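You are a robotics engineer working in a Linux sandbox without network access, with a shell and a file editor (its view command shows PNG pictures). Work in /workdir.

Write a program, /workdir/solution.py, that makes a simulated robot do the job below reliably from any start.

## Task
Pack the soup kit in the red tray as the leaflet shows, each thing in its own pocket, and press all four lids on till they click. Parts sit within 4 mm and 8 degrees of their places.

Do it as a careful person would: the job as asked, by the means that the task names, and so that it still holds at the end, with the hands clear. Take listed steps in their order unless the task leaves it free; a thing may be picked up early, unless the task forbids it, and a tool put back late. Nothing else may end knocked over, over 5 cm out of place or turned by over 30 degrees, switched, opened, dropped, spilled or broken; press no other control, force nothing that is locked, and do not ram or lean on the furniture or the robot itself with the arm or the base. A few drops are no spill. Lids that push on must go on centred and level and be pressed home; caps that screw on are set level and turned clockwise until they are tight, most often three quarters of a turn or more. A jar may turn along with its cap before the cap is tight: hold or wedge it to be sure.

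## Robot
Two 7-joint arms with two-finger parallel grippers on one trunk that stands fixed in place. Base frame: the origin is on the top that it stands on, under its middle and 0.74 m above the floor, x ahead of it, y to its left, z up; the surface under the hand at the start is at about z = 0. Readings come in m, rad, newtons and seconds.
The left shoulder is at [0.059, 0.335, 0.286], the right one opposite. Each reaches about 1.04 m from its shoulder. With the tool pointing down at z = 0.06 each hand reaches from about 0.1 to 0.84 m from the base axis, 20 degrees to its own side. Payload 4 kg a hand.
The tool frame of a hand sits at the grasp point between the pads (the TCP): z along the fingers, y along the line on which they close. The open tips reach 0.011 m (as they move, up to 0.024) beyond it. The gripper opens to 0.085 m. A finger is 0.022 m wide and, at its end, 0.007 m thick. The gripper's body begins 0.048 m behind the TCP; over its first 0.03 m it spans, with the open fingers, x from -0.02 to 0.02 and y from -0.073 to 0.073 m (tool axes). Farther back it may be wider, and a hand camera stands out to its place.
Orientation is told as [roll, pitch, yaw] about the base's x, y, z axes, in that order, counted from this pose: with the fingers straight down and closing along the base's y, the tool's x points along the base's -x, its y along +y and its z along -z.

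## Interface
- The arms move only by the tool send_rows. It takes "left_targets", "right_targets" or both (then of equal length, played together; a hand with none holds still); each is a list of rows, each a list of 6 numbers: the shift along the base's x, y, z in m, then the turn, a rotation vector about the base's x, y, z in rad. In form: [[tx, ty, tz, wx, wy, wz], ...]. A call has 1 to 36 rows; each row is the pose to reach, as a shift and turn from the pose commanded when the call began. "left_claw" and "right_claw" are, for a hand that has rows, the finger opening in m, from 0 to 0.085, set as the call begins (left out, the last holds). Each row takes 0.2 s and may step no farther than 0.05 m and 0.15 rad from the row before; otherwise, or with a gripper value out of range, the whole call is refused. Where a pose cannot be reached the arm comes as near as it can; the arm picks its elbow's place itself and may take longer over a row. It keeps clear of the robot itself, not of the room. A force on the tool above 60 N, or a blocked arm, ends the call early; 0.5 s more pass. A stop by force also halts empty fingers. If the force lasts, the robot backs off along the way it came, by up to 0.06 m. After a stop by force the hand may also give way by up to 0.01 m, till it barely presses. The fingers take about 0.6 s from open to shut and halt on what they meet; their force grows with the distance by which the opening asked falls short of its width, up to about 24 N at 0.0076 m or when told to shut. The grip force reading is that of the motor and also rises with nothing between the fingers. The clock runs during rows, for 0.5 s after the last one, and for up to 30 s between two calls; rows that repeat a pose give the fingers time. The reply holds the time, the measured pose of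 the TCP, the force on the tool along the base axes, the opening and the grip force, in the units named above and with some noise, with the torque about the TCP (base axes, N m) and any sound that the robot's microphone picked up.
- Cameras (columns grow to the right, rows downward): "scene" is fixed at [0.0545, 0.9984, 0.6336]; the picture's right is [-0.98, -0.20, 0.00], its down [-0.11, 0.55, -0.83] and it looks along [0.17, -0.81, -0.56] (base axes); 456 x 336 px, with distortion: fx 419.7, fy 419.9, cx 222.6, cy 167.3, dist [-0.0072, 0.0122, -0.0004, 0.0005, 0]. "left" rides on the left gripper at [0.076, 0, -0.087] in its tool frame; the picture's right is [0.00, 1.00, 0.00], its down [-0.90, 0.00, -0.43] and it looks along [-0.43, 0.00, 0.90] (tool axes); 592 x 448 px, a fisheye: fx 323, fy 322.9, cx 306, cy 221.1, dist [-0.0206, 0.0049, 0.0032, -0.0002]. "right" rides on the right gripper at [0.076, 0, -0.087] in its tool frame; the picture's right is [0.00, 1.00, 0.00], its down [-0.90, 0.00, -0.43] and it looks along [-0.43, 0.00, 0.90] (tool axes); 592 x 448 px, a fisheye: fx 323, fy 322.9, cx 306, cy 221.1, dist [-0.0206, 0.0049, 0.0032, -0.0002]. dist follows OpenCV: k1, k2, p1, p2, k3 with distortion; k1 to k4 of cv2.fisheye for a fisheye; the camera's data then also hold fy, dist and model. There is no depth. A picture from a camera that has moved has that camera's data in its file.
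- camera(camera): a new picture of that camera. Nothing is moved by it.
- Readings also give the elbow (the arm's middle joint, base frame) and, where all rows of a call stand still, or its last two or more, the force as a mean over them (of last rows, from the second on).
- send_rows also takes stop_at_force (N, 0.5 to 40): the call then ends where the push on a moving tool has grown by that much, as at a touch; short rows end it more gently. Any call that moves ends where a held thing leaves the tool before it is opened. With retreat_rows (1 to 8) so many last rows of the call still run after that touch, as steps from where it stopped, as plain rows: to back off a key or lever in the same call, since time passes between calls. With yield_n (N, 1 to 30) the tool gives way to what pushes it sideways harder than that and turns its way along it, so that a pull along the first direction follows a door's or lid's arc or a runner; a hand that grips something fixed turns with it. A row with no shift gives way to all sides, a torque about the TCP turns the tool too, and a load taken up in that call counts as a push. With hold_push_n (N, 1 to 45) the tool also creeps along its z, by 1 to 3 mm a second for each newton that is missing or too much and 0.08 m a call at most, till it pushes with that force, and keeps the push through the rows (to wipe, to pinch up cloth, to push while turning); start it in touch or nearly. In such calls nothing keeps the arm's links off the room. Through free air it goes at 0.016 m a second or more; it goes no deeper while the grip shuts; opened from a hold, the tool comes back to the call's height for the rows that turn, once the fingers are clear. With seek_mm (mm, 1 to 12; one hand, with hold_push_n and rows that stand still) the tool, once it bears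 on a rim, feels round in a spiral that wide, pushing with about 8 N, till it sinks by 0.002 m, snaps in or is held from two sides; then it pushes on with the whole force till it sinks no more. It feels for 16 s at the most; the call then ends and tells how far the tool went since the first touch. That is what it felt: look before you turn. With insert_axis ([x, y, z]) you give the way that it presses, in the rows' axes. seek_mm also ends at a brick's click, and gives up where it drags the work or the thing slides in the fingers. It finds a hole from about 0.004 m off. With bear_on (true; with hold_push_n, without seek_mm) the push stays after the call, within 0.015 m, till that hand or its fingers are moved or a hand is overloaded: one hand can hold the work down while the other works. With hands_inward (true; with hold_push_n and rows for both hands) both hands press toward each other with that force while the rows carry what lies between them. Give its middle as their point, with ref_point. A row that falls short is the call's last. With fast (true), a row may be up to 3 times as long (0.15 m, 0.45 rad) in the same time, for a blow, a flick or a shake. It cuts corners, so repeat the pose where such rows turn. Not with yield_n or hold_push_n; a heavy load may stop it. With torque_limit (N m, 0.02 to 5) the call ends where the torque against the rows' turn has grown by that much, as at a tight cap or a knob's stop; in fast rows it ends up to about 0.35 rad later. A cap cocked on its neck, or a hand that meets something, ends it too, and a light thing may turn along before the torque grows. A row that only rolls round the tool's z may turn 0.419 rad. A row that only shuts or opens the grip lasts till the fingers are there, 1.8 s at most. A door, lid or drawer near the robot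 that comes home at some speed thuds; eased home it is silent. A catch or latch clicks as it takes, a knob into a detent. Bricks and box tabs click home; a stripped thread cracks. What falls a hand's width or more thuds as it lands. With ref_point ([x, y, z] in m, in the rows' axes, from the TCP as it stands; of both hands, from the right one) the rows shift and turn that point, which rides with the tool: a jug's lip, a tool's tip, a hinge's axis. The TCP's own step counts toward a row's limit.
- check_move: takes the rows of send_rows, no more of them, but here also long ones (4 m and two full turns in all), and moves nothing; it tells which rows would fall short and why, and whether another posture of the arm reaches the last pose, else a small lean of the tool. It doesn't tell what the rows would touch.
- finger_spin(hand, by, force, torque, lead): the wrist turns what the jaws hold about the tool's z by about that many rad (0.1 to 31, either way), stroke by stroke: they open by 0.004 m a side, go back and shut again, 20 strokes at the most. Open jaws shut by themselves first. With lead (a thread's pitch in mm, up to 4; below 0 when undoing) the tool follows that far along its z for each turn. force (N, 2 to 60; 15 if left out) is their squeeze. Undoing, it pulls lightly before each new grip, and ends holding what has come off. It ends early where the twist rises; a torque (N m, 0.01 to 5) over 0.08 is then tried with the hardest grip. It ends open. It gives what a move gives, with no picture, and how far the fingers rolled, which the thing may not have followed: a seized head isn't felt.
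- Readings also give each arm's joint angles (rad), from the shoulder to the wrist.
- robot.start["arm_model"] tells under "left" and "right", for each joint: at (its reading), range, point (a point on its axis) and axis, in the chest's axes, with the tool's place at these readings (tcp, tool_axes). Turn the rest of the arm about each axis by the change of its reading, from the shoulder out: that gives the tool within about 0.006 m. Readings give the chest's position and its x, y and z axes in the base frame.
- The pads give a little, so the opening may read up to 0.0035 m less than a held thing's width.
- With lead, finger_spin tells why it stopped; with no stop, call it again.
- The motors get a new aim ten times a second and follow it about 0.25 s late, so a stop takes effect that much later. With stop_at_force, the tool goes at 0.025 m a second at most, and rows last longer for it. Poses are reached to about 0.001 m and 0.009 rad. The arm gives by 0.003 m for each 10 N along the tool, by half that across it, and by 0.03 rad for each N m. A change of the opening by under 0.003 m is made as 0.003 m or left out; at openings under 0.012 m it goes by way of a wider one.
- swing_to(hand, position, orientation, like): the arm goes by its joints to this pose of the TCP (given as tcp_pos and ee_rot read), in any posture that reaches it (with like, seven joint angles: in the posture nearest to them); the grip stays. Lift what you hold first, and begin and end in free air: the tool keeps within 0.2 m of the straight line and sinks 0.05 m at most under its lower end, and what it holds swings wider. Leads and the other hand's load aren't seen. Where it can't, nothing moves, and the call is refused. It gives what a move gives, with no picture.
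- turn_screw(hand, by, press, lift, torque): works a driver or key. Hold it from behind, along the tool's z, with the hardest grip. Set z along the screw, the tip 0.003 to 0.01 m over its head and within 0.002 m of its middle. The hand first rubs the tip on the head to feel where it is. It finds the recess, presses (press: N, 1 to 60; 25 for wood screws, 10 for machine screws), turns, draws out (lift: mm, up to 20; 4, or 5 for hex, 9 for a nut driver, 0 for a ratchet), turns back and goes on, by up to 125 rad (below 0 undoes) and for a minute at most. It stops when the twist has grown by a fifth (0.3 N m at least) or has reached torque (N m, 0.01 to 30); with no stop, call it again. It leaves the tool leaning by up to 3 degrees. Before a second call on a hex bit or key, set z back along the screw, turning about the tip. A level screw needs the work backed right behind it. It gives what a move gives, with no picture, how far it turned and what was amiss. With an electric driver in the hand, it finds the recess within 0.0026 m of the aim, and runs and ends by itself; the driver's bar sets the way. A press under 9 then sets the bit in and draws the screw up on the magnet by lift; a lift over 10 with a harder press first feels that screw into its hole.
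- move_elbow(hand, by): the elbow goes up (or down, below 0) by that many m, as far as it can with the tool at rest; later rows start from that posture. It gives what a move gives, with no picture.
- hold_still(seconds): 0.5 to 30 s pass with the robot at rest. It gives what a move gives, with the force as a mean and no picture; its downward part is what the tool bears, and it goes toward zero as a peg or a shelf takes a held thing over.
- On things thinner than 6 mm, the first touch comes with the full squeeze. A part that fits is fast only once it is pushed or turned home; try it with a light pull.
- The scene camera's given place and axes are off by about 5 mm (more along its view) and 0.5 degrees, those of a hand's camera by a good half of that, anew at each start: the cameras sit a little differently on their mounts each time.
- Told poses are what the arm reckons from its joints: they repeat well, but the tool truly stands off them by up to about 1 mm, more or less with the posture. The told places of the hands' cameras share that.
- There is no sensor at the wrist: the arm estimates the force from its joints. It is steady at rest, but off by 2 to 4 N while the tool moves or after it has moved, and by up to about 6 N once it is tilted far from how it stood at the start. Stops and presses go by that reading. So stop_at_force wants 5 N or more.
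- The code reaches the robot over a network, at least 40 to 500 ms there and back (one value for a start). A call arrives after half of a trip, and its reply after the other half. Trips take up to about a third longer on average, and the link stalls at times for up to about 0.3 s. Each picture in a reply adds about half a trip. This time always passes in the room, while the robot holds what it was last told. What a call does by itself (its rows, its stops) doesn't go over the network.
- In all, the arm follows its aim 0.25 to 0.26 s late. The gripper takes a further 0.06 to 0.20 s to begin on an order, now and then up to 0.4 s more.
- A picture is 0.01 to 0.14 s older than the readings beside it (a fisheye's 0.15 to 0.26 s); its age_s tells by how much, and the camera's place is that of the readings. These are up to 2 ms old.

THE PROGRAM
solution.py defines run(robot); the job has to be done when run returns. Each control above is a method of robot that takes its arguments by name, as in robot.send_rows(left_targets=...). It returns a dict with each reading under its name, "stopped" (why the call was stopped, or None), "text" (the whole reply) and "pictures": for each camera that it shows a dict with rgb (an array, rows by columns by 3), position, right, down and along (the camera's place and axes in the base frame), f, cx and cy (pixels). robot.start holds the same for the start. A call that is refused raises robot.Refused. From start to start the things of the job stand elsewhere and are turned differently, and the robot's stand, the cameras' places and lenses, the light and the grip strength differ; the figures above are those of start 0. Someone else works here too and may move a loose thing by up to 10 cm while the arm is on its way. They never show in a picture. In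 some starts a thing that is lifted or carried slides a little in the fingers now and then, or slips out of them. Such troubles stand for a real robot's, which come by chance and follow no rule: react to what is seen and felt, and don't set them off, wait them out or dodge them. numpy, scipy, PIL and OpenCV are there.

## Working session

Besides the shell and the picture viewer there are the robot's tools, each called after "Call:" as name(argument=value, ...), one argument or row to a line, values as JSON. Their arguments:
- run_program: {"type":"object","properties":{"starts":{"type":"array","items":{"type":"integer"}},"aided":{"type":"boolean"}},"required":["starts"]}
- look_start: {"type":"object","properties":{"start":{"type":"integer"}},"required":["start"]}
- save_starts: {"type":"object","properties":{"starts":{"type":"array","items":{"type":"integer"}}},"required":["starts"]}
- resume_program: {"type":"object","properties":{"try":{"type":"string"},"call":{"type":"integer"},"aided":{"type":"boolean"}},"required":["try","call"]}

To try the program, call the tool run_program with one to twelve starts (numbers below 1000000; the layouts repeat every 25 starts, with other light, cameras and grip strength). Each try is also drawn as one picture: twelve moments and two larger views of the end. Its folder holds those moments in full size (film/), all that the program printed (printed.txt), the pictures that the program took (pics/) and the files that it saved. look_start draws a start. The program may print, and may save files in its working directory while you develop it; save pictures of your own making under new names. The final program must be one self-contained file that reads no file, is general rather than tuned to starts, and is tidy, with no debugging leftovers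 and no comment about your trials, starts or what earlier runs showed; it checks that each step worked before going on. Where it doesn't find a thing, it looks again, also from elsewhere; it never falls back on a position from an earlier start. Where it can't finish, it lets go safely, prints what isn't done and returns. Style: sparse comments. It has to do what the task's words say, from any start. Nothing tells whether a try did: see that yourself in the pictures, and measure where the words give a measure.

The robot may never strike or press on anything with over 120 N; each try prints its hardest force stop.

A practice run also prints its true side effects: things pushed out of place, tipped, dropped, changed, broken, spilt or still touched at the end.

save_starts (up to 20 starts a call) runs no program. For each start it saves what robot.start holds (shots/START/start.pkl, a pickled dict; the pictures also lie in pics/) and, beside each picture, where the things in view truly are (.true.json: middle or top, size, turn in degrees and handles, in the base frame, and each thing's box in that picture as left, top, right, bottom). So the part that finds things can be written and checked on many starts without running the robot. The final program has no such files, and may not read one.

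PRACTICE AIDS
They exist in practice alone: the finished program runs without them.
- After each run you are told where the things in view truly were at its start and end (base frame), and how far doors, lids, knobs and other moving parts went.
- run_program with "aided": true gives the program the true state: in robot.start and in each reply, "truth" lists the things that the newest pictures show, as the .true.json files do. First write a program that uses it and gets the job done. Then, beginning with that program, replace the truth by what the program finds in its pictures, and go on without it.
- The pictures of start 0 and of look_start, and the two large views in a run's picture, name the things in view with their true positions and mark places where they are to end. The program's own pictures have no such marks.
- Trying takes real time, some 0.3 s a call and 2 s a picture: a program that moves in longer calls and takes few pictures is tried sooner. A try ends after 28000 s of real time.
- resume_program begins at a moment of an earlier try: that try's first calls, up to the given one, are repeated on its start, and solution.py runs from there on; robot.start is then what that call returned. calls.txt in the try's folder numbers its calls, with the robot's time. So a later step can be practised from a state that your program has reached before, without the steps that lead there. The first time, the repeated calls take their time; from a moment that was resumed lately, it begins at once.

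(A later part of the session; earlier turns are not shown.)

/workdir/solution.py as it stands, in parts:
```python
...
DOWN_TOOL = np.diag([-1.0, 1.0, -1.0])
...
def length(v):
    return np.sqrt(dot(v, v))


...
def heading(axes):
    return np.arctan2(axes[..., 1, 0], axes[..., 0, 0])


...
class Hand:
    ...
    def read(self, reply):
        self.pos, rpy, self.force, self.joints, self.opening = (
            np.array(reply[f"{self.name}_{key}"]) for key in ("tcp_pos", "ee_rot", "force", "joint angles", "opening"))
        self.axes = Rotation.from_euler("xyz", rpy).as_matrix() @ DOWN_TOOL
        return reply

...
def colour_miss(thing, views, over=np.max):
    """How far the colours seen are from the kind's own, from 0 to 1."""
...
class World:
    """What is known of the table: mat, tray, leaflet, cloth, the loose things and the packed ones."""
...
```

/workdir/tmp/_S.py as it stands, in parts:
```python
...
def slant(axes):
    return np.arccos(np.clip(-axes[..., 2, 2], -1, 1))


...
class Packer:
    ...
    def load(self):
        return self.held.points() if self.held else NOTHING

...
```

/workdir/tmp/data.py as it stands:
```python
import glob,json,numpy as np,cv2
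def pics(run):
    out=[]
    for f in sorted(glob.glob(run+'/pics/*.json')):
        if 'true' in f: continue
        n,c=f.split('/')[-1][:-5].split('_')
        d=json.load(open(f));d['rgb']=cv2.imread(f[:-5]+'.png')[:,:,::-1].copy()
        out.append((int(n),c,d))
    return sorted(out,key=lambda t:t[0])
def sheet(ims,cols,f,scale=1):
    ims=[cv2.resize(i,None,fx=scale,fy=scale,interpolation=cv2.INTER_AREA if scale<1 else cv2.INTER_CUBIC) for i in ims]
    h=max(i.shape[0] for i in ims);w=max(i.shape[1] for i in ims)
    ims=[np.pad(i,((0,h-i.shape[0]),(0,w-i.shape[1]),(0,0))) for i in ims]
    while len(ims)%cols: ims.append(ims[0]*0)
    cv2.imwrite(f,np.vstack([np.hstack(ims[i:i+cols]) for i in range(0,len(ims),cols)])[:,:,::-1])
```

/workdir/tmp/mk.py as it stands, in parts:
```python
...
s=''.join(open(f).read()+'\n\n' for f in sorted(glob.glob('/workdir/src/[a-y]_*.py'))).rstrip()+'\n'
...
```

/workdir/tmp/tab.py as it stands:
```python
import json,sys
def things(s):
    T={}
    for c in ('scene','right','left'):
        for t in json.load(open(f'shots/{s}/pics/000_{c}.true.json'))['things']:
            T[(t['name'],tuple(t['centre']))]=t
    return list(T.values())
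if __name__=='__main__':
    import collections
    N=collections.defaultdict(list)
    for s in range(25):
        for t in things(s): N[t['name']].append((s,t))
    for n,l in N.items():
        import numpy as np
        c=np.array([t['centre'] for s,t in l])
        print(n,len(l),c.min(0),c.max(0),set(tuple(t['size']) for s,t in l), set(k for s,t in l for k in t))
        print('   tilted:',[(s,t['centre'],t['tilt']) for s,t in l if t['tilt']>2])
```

```bash
cd /workdir && cat src/f_job.py
```

```text
# ---------------------------------------------------------------- the job

# Camera place, quarter turns and pitch of the pictures that cover the table.
SURVEY = {"right": [((0.40, -0.20), 3), ((0.24, -0.12), 3), ((0.24, 0.14), 3), ((0.36, 0.22), 1), ((0.22, 0.06), 1), ((0.25, -0.18), 1)],
          "left": [((0.36, 0.28), 3), ((0.33, 0.50), 3), ((0.46, 0.50), 1), ((0.33, 0.42), 1)]}
PARKED = {"left": (np.array([0.33, 0.54, 0.30]), tool_axes(-PI / 2, 0.1)), "right": (np.array([0.40, -0.40, 0.30]), tool_axes(PI))}
NOTHING = np.zeros((0, 3))


class Packer:
    def __init__(self, robot):
        self.robot = robot
        self.left, self.right = Hand(robot, "left"), Hand(robot, "right")
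        self.hand = self.left
        self.world, self.held, self.packed = None, None, set()
        self.failed = []

    # moving

    def load(self):
        return self.held.points() if self.held else NOTHING

    def travel(self, pos, axes):
        hand = self.hand
        for stop in plan_route(self.world, hand, pos, axes, self.load()):
            if length(stop[0] - hand.pos) > 0.002 or angle_between(stop[1], hand.axes) > 0.02:
                hand.move(*stop, step=0.02 if self.held else 0.035)
                hand.raise_elbow()
        if length(pos - hand.pos) > 0.003:
            hand.move(pos, axes)
        if length(pos - hand.pos) > 0.006:
            raise Trouble("the arm falls short of its aim")

    def use(self, hand):
        if hand is not self.hand:
            self.travel(*PARKED[self.hand.name])
            self.hand = hand

    def above(self, pos, axes, along=UP):
        """The pose drawn back till hand and load clear the tray's rim."""
        points = np.vstack([fingers(float(self.hand.opening)), self.load()])
        return pos + along * max(CARRY - pos[2] - np.min(points @ axes[2]), 0.025) / along[2]

    # looking

    def look_at(self, target, toward=UP, like=None):
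        like = self.hand.axes if like is None else like
        self.travel(*plan_look(self.world, self.hand, target, toward, like, self.load()))
        return self.hand.look()

    def overview(self, hand, shift):
        views = []
        for xy, quarters in SURVEY[hand.name]:
            axes = tool_axes(-quarters * PI / 2, 0.25)
            hand.swing(np.r_[xy, 0.32] + shift - axes @ CAMERA_AT, axes)
            views.append(hand.look())
        return views

    def calibrate(self, hand, tray):
        """Finds how the camera sits on the hand from pictures of the tray all round."""
        views = []
        for k in range(4):
            axes = tool_axes(-PI / 2 * (k + (hand is self.left)))
            for back, side, z in ((0.06, 0.0, 0.19), (0.12, 0.08 * (-1) ** k, 0.30)):
                pos = np.r_[min(tray[0], 0.39), tray[1], z] + axes @ ([back, side, 0] - CAMERA_AT)
                hand.swing(pos, axes)
                views.append(hand.look())
        if fit_tray(views, tray, calibrate=True) is None:
            raise Trouble("the tray was lost from sight")
        return views

    def survey(self, shift):
        """Looks over the whole table with both hands and finds everything afresh."""
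        if self.world:
            self.travel(*PARKED[self.hand.name])
        for hand in (self.left, self.right):
            hand.grip(0.085)
        self.left.swing(*PARKED["left"])
        views, tray = [self.left.look()], None
        for hand in (self.right, self.left):
            self.hand = hand
            if hand is self.right:
                views += self.overview(hand, shift)
                tray = find_tray(views)
                if tray is None and self.world:
                    tray = self.world.tray
                if tray is None:
                    raise Trouble("the tray is not in sight")
            if not hand.mount.any():
                views += self.calibrate(hand, tray)
            if hand is self.left:
                views += self.overview(hand, shift)
            else:
                hand.swing(*PARKED[hand.name])
        for view in views:
            view.mount(view.hand.mount)
        tray = fit_tray(views[1:], tray)
        if tray is None:
            raise Trouble("the tray is not in sight")
        world = World(views, tray, self.packed)
        world.loose = world.find_handle(views, AREA)
        world.loose += world.detect(views, AREA, [POCKETS[index][0] for index in self.missing()[:-1]])
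        self.world = world

    def missing(self):
        return [index for index in range(len(POCKETS)) if index not in self.packed]

    def track_tray(self, views):
        tray = fit_tray(views, self.world.tray)
        if tray is None:
            raise Trouble("the tray has moved")
        self.world.set_tray(tray)

    def locate(self, thing, like):
        """Measures a loose thing from straight above, and from the sides if it may not lie flat."""
        world = self.world
        views = [self.look_at(thing.pos, like=like)]
        if thing.kind is HANDLE:
            found = world.judge(thing, views, (3, 3, 0, 0, 0, 3))
        else:
            if thing.kind.form != "ball" and (thing.tilt > 0.1 or np.ptp(world.ground(thing.pos + ring(12) * 0.028)) > 0.005):
                out = thing.axes[:, 2]
                sides = ring(4 if thing.tilt > 0.8 else 2) @ yawed(np.arctan2(out[1], out[0])).T
                views += [self.look_at(thing.pos, unit(UP + 0.75 * side)) for side in sides]
            found = world.identify(thing.kind, thing.pos, views)
        if found.score < 0.25:
            raise Trouble(f"the {thing.kind.name} is not where it was")
        thing.pos, thing.axes, thing.score = found.pos, found.axes, found.score

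    def inspect(self, index):
        """Looks into a pocket; a thing that sits badly counts as loose again."""
        world = self.world
        inward = unit(np.r_[world.tray[:2] - world.seats[index].pos[:2], 0])
        views = [self.look_at(world.seats[index].pos, toward) for toward in (UP, unit(UP + 0.45 * inward))]
        self.track_tray(views)
        seat = world.seats[index]
        kind = seat.kind
        lean = 4 * (kind.form != "ball")
        thing = fit(seat, views, (2, 2, 2, lean, lean, 3 * (kind is TOFU)))
        if thing.score - 0.6 * colour_miss(thing, views) < 0.2:
            raise Trouble(f"the {kind.name} is not in its pocket")
        if length(thing.pos - seat.pos) < 0.0034 and thing.tilt < 0.12:
            self.packed.add(index)
        else:
            self.packed.discard(index)
            world.loose.append(thing)

    # handling

    def plan(self, thing, index, hands):
        """A grasp that takes the thing to its pocket, or else one that stands it upright on the mat first."""
        world, kind = self.world, thing.kind
        if kind.form == "ball" or thing.tilt < 0.1:
            cost, grasp, pick = plan_transfer(world, hands, thing, seat_options(world, index), [0], self.failed)
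            if grasp and (kind.form == "ball" or pose_cost(world, grasp.hand, *pick, fingers(kind.width), thing) < 3):
                return grasp, pick, True
        pitches = [0, 12, -12, 24, -24, 34, -34, 45, -45] + [56, -56, 135, -135] * kind.soft
        cost, grasp, pick = plan_transfer(world, hands, thing, spare_options(world, thing), pitches, self.failed)
        if grasp is None:
            raise Trouble(f"the {kind.name} is out of reach")
        return grasp, pick, False

    def pick(self, thing, grasp, pos, axes):
        world, hand, kind = self.world, self.hand, thing.kind
        back = unit(UP - axes[2, 1] * axes[:, 1])
        hand.grip(spread(kind, world.in_tray(thing.pos) > 0))
        hover = self.above(pos, axes, back)
        self.travel(hover, axes)
        hand.settle(hover, axes)
        seen = fit(thing, [hand.look()], (2, 2, 0, 0, 0, 0))
        if seen.score < 0.2 or length(seen.pos - thing.pos) > 0.005:
            raise Trouble(f"the {kind.name} has moved")
        if not hand.lower(pos, axes):
            raise Trouble(f"something is in the way at the {kind.name}")
        hand.settle(pos, axes, 0.001)
        ask, expected = squeeze(kind)
        if kind.soft:
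            hand.grip(kind.width + 0.002)
            if hand.opening > kind.width + 0.003:
                raise Trouble(f"the {kind.name} lies askew in the fingers")
        hand.grip(ask)
        if abs(hand.opening - expected) > 0.004:
            raise Trouble(f"the {kind.name} was missed")
        world.loose.remove(thing)
        self.held = replace(grasp, offset=(thing.pos - hand.pos) @ hand.axes * [1, 0, 1])
        hand.move(self.above(pos, axes), axes, step=0.008)
        hand.look()

    def bring(self, options, like=None):
        """Carries the held thing over the best of the options and returns the pose for letting go."""
        pose = plan_put(self.world, self.held, options, self.hand.axes)[1]
        if pose is None:
            raise Trouble(f"there is no room to set the {self.held.kind.name} down")
        hover = self.above(*pose)
        self.travel(hover, pose[1])
        self.hand.settle(hover, pose[1])
        return pose

    def let_go(self):
        hand, kind = self.hand, self.held.kind
        self.held = None
        hand.grip(spread(kind, True))
        hand.move(self.above(hand.pos, hand.axes, unit(UP - hand.axes[2, 1] * hand.axes[:, 1])), step=0.005)

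    def set_aside(self, thing):
        hand, grasp = self.hand, self.held
        options = [(0, thing.pos, thing.axes @ spin) for spin in yawed(SPINS[::12])] if thing.kind is HANDLE else spare_options(self.world, thing)
        pos, axes = self.bring(options)
        hand.lower(pos, axes)
        self.world.loose.append(Thing(thing.kind, pos + axes @ grasp.offset, axes @ grasp.axes.T))
        self.let_go()

    def aim(self, index):
        """Measures the held thing's place again, with the hand turned as it will be there."""
        world = self.world
        pose = plan_put(world, self.held, seat_options(world, index), self.hand.axes)[1]
        if pose is None:
            raise Trouble(f"there is no room for the {self.held.kind.name}")
        seat = world.seats[index]
        if seat.kind is POT_LID:
            pot = world.seats[index - 3]
            found = fit(pot, [self.look_at(pot.pos, like=pose[1])], (2, 2, 0, 0, 0, 0))
            if found.score < 0.3:
                raise Trouble("the pot has moved")
            return [(cost, pos + found.pos - pot.pos, frame) for cost, pos, frame in seat_options(world, index)]
        self.track_tray([self.look_at(np.r_[(seat.pos[:2] + world.tray[:2]) / 2, 0.03], like=pose[1])])
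        return seat_options(world, index)

    def put_in(self, index):
        hand = self.hand
        pos, axes = self.bring(self.aim(index))
        entry = pos + 0.010 * UP
        if hand.lower(entry, axes):
            hand.settle(entry, axes)
        hand.lower(pos, axes, 0.0015)
        self.let_go()
        self.inspect(index)

    def press_on(self, index):
        """Feels for the place where the lid sinks over the rim, and presses there till it clicks."""
        hand = self.hand
        pos, axes = self.bring(self.aim(index))
        hand.clicked, touches = False, []
        reach = 0.0022 if self.held.kind is HANDLE else 0.0014
        for offset in np.vstack([[0, 0, 0], ring(6)[[0, 3, 1, 4, 2, 5]] @ axes.T * reach, [0, 0, 0]]):
            at = pos + offset
            entry = at + UP * (max(touches, default=0.003) + 0.007)
            if not touches:
                hand.lower(entry, axes)
            hand.move(hand.pos * [1, 1, 0] + UP * entry[2], axes)
            hand.settle(entry, axes, 0.0004)
            hand.lower(at + 0.003 * UP, axes, 0.001)
            touches.append(hand.pos[2] - pos[2])
            if touches[-1] < max(0.0048, max(touches) - 0.0025):
                for push in np.arange(0.003, 0.0085, 0.001):
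                    if hand.clicked or hand.force[2] > 28:
                        break
                    hand.move(np.r_[at[:2], hand.pos[2] - push], axes, step=0.002)
            if hand.clicked:
                self.packed.add(index)
                return self.let_go()
        raise Trouble(f"the {self.held.kind.name} does not go on")

    def transfer(self, index):
        world, kind = self.world, POCKETS[index][0]
        if not world.of(kind):
            raise Trouble(f"no {kind.name} is in sight")
        thing = self.taken = min(world.of(kind), key=lambda thing: length(thing.pos[:2] - world.tray[:2]))
        hands = [self.hand, self.left if self.hand is self.right else self.right]
        grasp, pick, direct = self.plan(thing, index, hands)
        self.use(grasp.hand)
        self.hand.grip(spread(kind, False))
        self.locate(thing, pick[1])
        grasp, pick, direct = self.plan(thing, index, [self.hand])
        self.failed.append((self.hand, pick[1]))
        self.pick(thing, grasp, *pick)
        if not direct:
            self.set_aside(thing)
        elif kind in SEAT_HEIGHT:
            self.press_on(index)
        else:
            self.put_in(index)
        self.failed.clear()

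    def recover(self):
        """Sets down what is still held and draws the hand back."""
        hand = self.hand
        if self.held and hand.opening > self.held.kind.width - 0.008:
            try:
                self.set_aside(self.taken)
            except Trouble as trouble:
                print("Trouble:", trouble)
        self.held = None
        if self.world:
            if hand.pos[2] < 0.085:
                hand.grip(min(hand.opening + 0.005, 0.085))
            hand.move(self.above(hand.pos, hand.axes), step=0.008)

    def work(self):
        known, troubles = False, 0
        for _ in range(80):
            if not self.missing() or troubles > 20:
                break
            try:
                if not known:
                    self.recover()
                    self.survey(0.03 * min(troubles, 1) * ring(5)[2 * troubles % 5] * [0.5, 1, 0])
                    known = True
                self.transfer(self.missing()[0])
            except (Trouble, self.robot.Refused) as trouble:
                print("Trouble:", trouble)
                known, troubles = False, troubles + 1
        self.recover()
        if self.world:
            self.travel(*PARKED[self.hand.name])


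def run(robot):
    packer = Packer(robot)
    packer.work()
    missing = [POCKETS[index][0].name for index in packer.missing()]
    print("Not done: " + ", ".join(missing) if missing else "The kit is packed and all four lids have clicked.")
```

```bash
cd /workdir && cat tmp/mk.py tmp/dev.py tmp/last.py && ls runs | tail -5
```

```text
# python3 tmp/mk.py [extra.py]  -> solution.py
import sys,glob
s=''.join(open(f).read()+'\n\n' for f in sorted(glob.glob('/workdir/src/[a-y]_*.py'))).rstrip()+'\n'
for f in sys.argv[1:]: s+='\n\n'+open(f).read()
open('/workdir/solution.py','w').write(s)
import sys,glob,types,numpy as np,cv2
sys.path.insert(0,'/workdir/tmp')
from data import pics,sheet
from tab import things as truth
def source(): return ''.join(open(f).read()+'\n\n' for f in sorted(glob.glob('/workdir/src/[a-y]_*.py'))).rstrip()+'\n'
S=types.ModuleType('S');sys.modules['S']=S
open('/workdir/tmp/_S.py','w').write(source())
exec(compile(source(),'/workdir/tmp/_S.py','exec'),S.__dict__)
CAMAX=np.array([[0,1,0],[-0.9028,0,-0.43],[-0.43,0,0.9028]])
class FakeHand:
    def __init__(s,n): s.name=n;s.mount=np.zeros(7);s.gain=np.ones(3);s.opening=0.085
    def view(s,d,opening=0.085):
        A=np.array([d['right'],d['down'],d['along']]);s.axes=A.T@CAMAX;s.pos=np.array(d['position'])-s.axes@S.CAMERA_AT;s.opening=opening
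        return S.View(d,s)
RUNS={int(r.split('start')[1]):r for r in glob.glob('/workdir/runs/00[78]_start*')}
def survey(s):
    H={n:FakeHand(n) for n in ('left','right')}
    V=[H[c].view(d) for n,c,d in pics(RUNS[s]) if n]
    t0=S.find_tray(V)
    T=[]
    for n,idx in (('right',(2,3,4,5,6)),('left',(10,11,12,13))):
        T.append(S.fit_tray([V[i] for i in idx],t0,True))
    for v in V: v.mount(v.hand.mount)
    return V,H,t0,T
def u8(a): return np.clip(a,0,255).astype('u1')
def top(a): return np.ascontiguousarray(a[::-1,::-1])
RUNS2={int(r.split('start')[1]):r for r in glob.glob('/workdir/runs/015_start*')}
def views(run):
    H={n:FakeHand(n) for n in ('left','right')}
    return [H[c].view(d) for n,c,d in pics(run) if n],H
KN={'black soup ball':'BLACK_BALL','white fish ball':'WHITE_BALL','small lime':'LIME','braised quail egg':'EGG','fried tofu piece':'TOFU','dumpling':'DUMPLING','white seasoning pot':'WHITE_POT','yellow seasoning pot':'YELLOW_POT','blue seasoning pot':'BLUE_POT','pot lid':'POT_LID'}
KN={k:getattr(S,v) for k,v in KN.items()}
np.set_printoptions(precision=2,suppress=True,linewidth=200)
def survey2(s):
    V,H=views(RUNS2[s]);t0=S.find_tray(V[:7])
    T=[S.fit_tray([V[i] for i in idx],t0,True) for idx in (range(7,15),range(15,23))]
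    for v in V: v.mount(v.hand.mount)
    return V,H,t0,T
def anysurvey(s): return survey2(s) if s in RUNS2 else survey(s)
def draw(im,proj,th,col=(255,255,0),eye=None):
    p,t,w=S.outline(th.kind,th.pos[None],th.axes[None],th.pos+S.UP*5 if eye is None else eye)
    for u in proj(p[0][w[0]>0]): cv2.circle(im,tuple(np.round(u).astype(int)),0,col,-1)
def topview(V,things,f=2,G=None):
    G=G or S.Grid((0.02,-0.42),(0.65,0.68),0.002/f)
    rgb,seen=G.mosaic(V,0.02);im=top(u8(rgb))
    pr=lambda p:(np.array(im.shape[:2])-1-(p[...,:2]-G.lo)/G.step)[...,::-1]
    for t in things:
        draw(im,pr,t);cv2.putText(im,'%s %.2f %d'%(''.join(w[:2] for w in t.kind.name.split()),t.score,np.degrees(t.tilt)),tuple((pr(t.pos)+[-30,-25]).astype(int)),0,.4,(0,0,255))
    return im
import sys,glob
from PIL import Image
run=sorted(glob.glob('runs/*_start*'))[-1] if len(sys.argv)<2 else sys.argv[1]
f=sorted(glob.glob(run+'/pics/*.png'),key=lambda p:int(p.split('/')[-1].split('_')[0]))
f=f[-4:] if len(sys.argv)<3 else [p for p in f if p.split('/')[-1].split('_')[0].lstrip('0') in sys.argv[2:]]
print(f)
W=Image.new('RGB',(592*2,448*((len(f)+1)//2)))
for i,m in enumerate(f): W.paste(Image.open(m),((i%2)*592,(i//2)*448))
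W.save('tmp/v.png')
022_start0
023_start0
024_start0
025_start0
026_start0
```

View /workdir/start0/pics/000_scene.png

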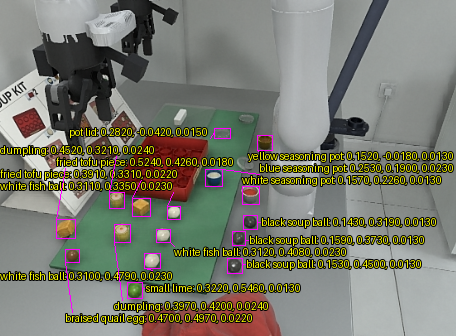

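```bash
cd /workdir && cat > tmp/dbg.py <<'EOF'
# ---- dev logging
import time as _time, traceback as _tb, pickle as _pk
_L = open("log.txt", "w")
_S = {"t": 0, "n": 0, "truth": {}, "depth": 0}
np.set_printoptions(precision=1, suppress=True, linewidth=200)
def _log(*a):
    print("%4d %6.1f" % (_S["n"], _S["t"]), " " * _S["depth"], *a, file=_L, flush=True)
def _fmt(x):
    if isinstance(x, Thing): return "<%s %s tilt %.0f yaw %.0f s%.2f>" % (x.kind.name, x.pos * 1000, np.degrees(x.tilt), np.degrees(heading(x.axes)), x.score)
    if isinstance(x, Grasp): return "<%s off %s pitch %.0f>" % (x.hand.name, x.offset * 1000, np.degrees(slant(x.axes)))
    if isinstance(x, Hand): return x.name
    if isinstance(x, View): return "view"
    if isinstance(x, np.ndarray) and x.shape == (3, 3): return "ax(yaw %.0f slant %.0f)" % (np.degrees(heading(x @ DOWN_TOOL)), np.degrees(slant(x)))
    if isinstance(x, np.ndarray): return str(x * 1000) if x.size < 8 else "arr"
    if isinstance(x, (list, tuple)): return "[" + ", ".join(map(_fmt, x[:4])) + ("..." if len(x) > 4 else "") + "]"
    if isinstance(x, float): return "%.4f" % x
    return str(x)
def _wrap(owner, name, after=None):
    f = owner[name] if isinstance(owner, dict) else getattr(owner, name)
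    def g(*a, **k):
        args = a if isinstance(owner, dict) else a[1:]
        if not after: _log(name, *map(_fmt, args))
        _S["depth"] += 1; c = _time.process_time()
        try: r = f(*a, **k)
        finally: _S["depth"] -= 1
        if after: _log(name, after(r, *a), "cpu %.1f" % (_time.process_time() - c) if _time.process_time() - c > 2 else "")
        return r
    owner.__setitem__(name, g) if isinstance(owner, dict) else setattr(owner, name, g)
def _state(h): return "at %s %s F %s open %.1f" % (h.pos * 1000, _fmt(h.axes), h.force, h.opening * 1000)
for _n in "survey transfer pick set_aside put_in press_on let_go inspect recover use".split():
    _wrap(Packer, _n)
for _n in "plan bring".split():
    _wrap(Packer, _n, lambda r, *a: _fmt(r))
_wrap(Packer, "locate", lambda r, s, t, *a: _fmt(t) + _true(t))
_wrap(Packer, "track_tray", lambda r, s, *a: "%.1f %.1f %.2f" % (s.world.tray[0] * 1000, s.world.tray[1] * 1000, np.degrees(s.world.tray[2])))
_wrap(Hand, "lower", lambda r, s, p, *a: "%s to %s %s" % (r, p * 1000, _state(s)))
_wrap(Hand, "grip", lambda r, s, o: "%.1f -> %s" % (o * 1000, _state(s)))
_wrap(Hand, "settle", lambda r, s, p, *a: "err %s" % ((s.pos - p) * 1000))
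_fit0 = fit
def fit(thing, views, *a, **k):
    r = _fit0(thing, views, *a, **k)
    import sys
    who = sys._getframe(1).f_code.co_name
    if who not in ("judge", "find_mat"): _log("fit in", who, _fmt(r), "moved", (r.pos - thing.pos) * 1000, "colour %.2f" % colour_miss(r, views), _true(r))
    return r
def _true(t):
    T = [(length(np.array(p) - t.pos), n, p) for n, p in _S["truth"].values()]
    if not T: return ""
    d, n, p = min(T)
    return " | true %s %s" % (n, (np.array(p) - t.pos) * 1000) if d < 0.03 else ""
_detect0 = World.detect
def _detect(self, *a):
    r = _detect0(self, *a)
    for t in self.loose + r: _log("  found", _fmt(t), _true(t))
    return r
World.detect = _detect
class _Robot:
    def __init__(s, r): s.r = r; s.start = r.start; s.Refused = r.Refused
    def __getattr__(s, name):
        def call(**k):
            _S["n"] += 1
            try: rep = getattr(s.r, name)(**k)
            except s.Refused as e:
                _log("REFUSED", name, e); raise
            _S["t"] = rep.get("t", _S["t"])
            if rep.get("truth") and name == "camera":
                _S["truth"] = {i: (o["name"], o.get("middle") or o.get("top")) for i, o in enumerate(rep["truth"]) if isinstance(o, dict) and (o.get("middle") or o.get("top"))}
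            if rep.get("stopped") and "as much as was asked" not in rep["stopped"]: _log("STOPPED", rep["stopped"])
            if rep.get("heard"): _log("HEARD", rep["heard"])
            extra = [l for l in rep["text"].splitlines() if l.strip() and not l.startswith(("t:", "left_", "right_", "chest"))]
            if extra and name != "camera": print(_S["n"], name, extra, file=_X, flush=True)
            return rep
        return call
_X = open("texts.txt", "w")
_print0 = print
_run0 = run
def run(robot):
    globals()["print"] = lambda *a, **k: _print0(*a, **k) if "file" in k else (_print0(_S["n"], *a), _log("PRINT", *a))
    try: _run0(_Robot(robot))
    except Exception:
        _log(_tb.format_exc()); _print0(_tb.format_exc()[-600:])
    _print0("calls", _S["n"], "t", _S["t"], "cpu %.0f" % _time.process_time())
EOF
python3 - <<'EOF'
import json,glob
f=sorted(glob.glob('/workdir/shots/0/pics/*.true.json'))[0]
d=json.load(open(f)); print(str(d)[:600])
EOF
python3 tmp/mk.py tmp/dbg.py; python3 -c "import ast;ast.parse(open('/workdir/solution.py').read())"; head -c 1500 runs/026_start0/calls.txt
```

```text
{'time_s': 0.0, 'things': [{'name': 'black soup ball', 'centre': [0.153, 0.45, 0.013], 'size': [0.028, 0.028, 0.026], 'yaw': -70.0, 'tilt': 0, 'foot_top_z': [0.0, 0.026], 'box': [242, -33, 268, -11]}, {'name': 'black soup ball', 'centre': [0.159, 0.373, 0.013], 'size': [0.028, 0.028, 0.026], 'yaw': 104.0, 'tilt': 0, 'foot_top_z': [0.0, 0.026], 'box': [181, -24, 209, 1]}, {'name': 'black soup ball', 'centre': [0.143, 0.319, 0.013], 'size': [0.028, 0.028, 0.026], 'yaw': 178.0, 'tilt': 0, 'foot_top_z': [0.0, 0.026], 'box': [143, -28, 170, -1]}, {'name': 'white fish ball', 'centre': [0.311, 0.335,
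1 5.5 s swing_to
2 10.4 s swing_to
3 11.5 s hold_still
4 11.6 s camera
5 13.5 s swing_to
6 14.5 s hold_still
7 14.6 s camera
8 16.4 s swing_to
9 17.5 s hold_still
10 17.6 s camera
11 21.5 s swing_to
12 22.6 s hold_still
13 22.6 s camera
14 28.3 s swing_to
15 29.4 s hold_still
16 29.4 s camera
17 31.7 s swing_to
18 32.8 s hold_still
19 32.8 s camera
20 38.3 s swing_to
21 39.3 s hold_still
22 39.4 s camera
23 41.6 s swing_to
24 42.7 s hold_still
25 42.8 s camera
26 46.7 s swing_to
27 47.8 s hold_still
28 47.9 s camera
29 50.2 s swing_to
30 52.0 s send_rows
31 53.1 s hold_still
32 53.1 s camera
33 54.6 s send_rows
34 55.6 s send_rows
35 57.6 s send_rows
36 58.9 s send_rows
37 60.0 s hold_still
38 60.1 s camera
39 62.3 s send_rows
40 63.3 s send_rows
41 64.4 s hold_still
42 64.5 s camera
43 65.7 s send_rows
44 66.7 s send_rows
45 69.0 s send_rows
46 70.1 s hold_still
47 70.2 s camera
48 72.0 s send_rows
49 73.4 s send_rows
50 74.5 s hold_still
51 74.6 s camera
52 77.5 s swing_to
53 79.5 s send_rows
54 80.6 s hold_still
55 80.7 s camera
56 82.1 s send_rows
57 83.1 s send_rows
58 84.9 s send_rows
59 86.3 s send_rows
60 87.3 s hold_still
61 87.4 s camera
62 89.9 s send_rows
63 90.9 s send_rows
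64 91.9 s hold_still
65 92.0 s camera
66 93.3 s send_rows
67 94.2 s send_rows
68 95.3 s hold_still
69 95.4 s camera
70 97.4 s send_rows
71 98.5 s hold_still
72 98.5 s camera
73 99.8 s send_rows
74 100.9 s send_rows
75 102.1 s send_rows
76 103.3 s send_rows
77 104.5 s send_rows
78 105.6 s send_
```

```bash
cd /workdir && sed -i 's/o.get("middle") or o.get("top")/o.get("centre")/g' tmp/dbg.py && python3 tmp/mk.py tmp/dbg.py
```

```text
(no output)
```

Call:
run_program(
  starts=[1],
  aided=true,
)

```text
start 1: the program ran to its end; ended at 3120 s after 1282 calls; force stops 0; side effects: none; picture: runs/027_start1/film.png
truly, at the start (base frame, m): black soup ball middle [0.223, 0.283, 0.023], turned -129.0 degrees; black soup ball middle [0.147, 0.288, 0.013], turned -58.0 degrees; black soup ball middle [0.156, 0.461, 0.013], turned 84.0 degrees; white fish ball middle [0.311, 0.334, 0.023], turned -89.0 degrees; white fish ball middle [0.312, 0.407, 0.023], turned -78.0 degrees; white fish ball middle [0.31, 0.479, 0.023], turned -83.0 degrees; fried tofu piece middle [0.391, 0.331, 0.022], turned -115.0 degrees; fried tofu piece middle [0.455, 0.472, 0.022], turned -27.0 degrees; dumpling middle [0.48, 0.366, 0.024], turned -164.0 degrees; dumpling middle [0.458, 0.422, 0.024], turned 5.0 degrees; small lime middle [0.328, 0.566, 0.013], turned 56.0 degrees; braised quail egg middle [0.55, 0.453, 0.011], turned 51.0 degrees; white seasoning pot middle [0.24, 0.209, 0.023], turned -136.0 degrees; yellow seasoning pot middle [0.161, 0.104, 0.013], turned 84.0 degrees; blue seasoning pot middle [0.15, 0.383, 0.013], turned -151.0 degrees; pot lid middle [0.252, -0.064, 0.015], turned 73.0 degrees
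truly, at the end (base frame, m): black soup ball middle [0.223, 0.283, 0.023], turned -129.0 degrees; black soup ball middle [0.147, 0.288, 0.013], turned -58.0 degrees; black soup ball middle [0.156, 0.461, 0.013], turned 84.0 degrees; white fish ball middle [0.321, 0.259, 0.026], turned -130.0 degrees; white fish ball middle [0.322, 0.217, 0.026], turned -158.0 degrees; white fish ball middle [0.328, 0.215, 0.051], turned 158.0 degrees; fried tofu piece middle [0.391, 0.331, 0.022], turned -115.0 degrees; fried tofu piece middle [0.455, 0.472, 0.022], turned -27.0 degrees; dumpling middle [0.48, 0.366, 0.024], turned -164.0 degrees; dumpling middle [0.458, 0.422, 0.024], turned 5.0 degrees; small lime middle [0.328, 0.566, 0.013], turned 56.0 degrees; braised quail egg middle [0.55, 0.453, 0.011], turned 51.0 degrees; white seasoning pot middle [0.433, 0.247, 0.026], turned -90.0 degrees; yellow seasoning pot middle [0.432, 0.189, 0.026], turned 66.0 degrees; blue seasoning pot middle [0.432, 0.132, 0.026], turned -149.0 degrees; pot lid middle [0.433, 0.247, 0.037], turned 28.0 degrees
183 Trouble: the blue pot has moved
467 Trouble: the white ball is out of reach
524 Trouble: the tray has moved
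618 Trouble: the white ball is out of reach
656 Trouble: the white ball is out of reach
695 Trouble: the white ball is out of reach
734 Trouble: no white ball is in sight
773 Trouble: the white ball is out of reach
812 Trouble: no white ball is in sight
851 Trouble: the white ball is out of reach
890 Trouble: the white ball is out of reach
929 Trouble: the white ball is out of reach
968 Trouble: the white ball is out of reach
1007 Trouble: no white ball is in sight
1046 Trouble: the white ball is out of reach
1085 Trouble: the white ball is out of reach
1124 Trouble: no white ball is in sight
1163 Trouble: the white ball is out of reach
1202 Trouble: no white ball is in sight
1240 Trouble: the white ball is out of reach
1279 Trouble: the white ball is out of reach
1282 Not done: white ball, white ball, black ball, black ball, black ball, tofu, tofu, dumpling, dumpling, egg, lime, tray lid
calls 1282 t 3120.3 cpu 987
```

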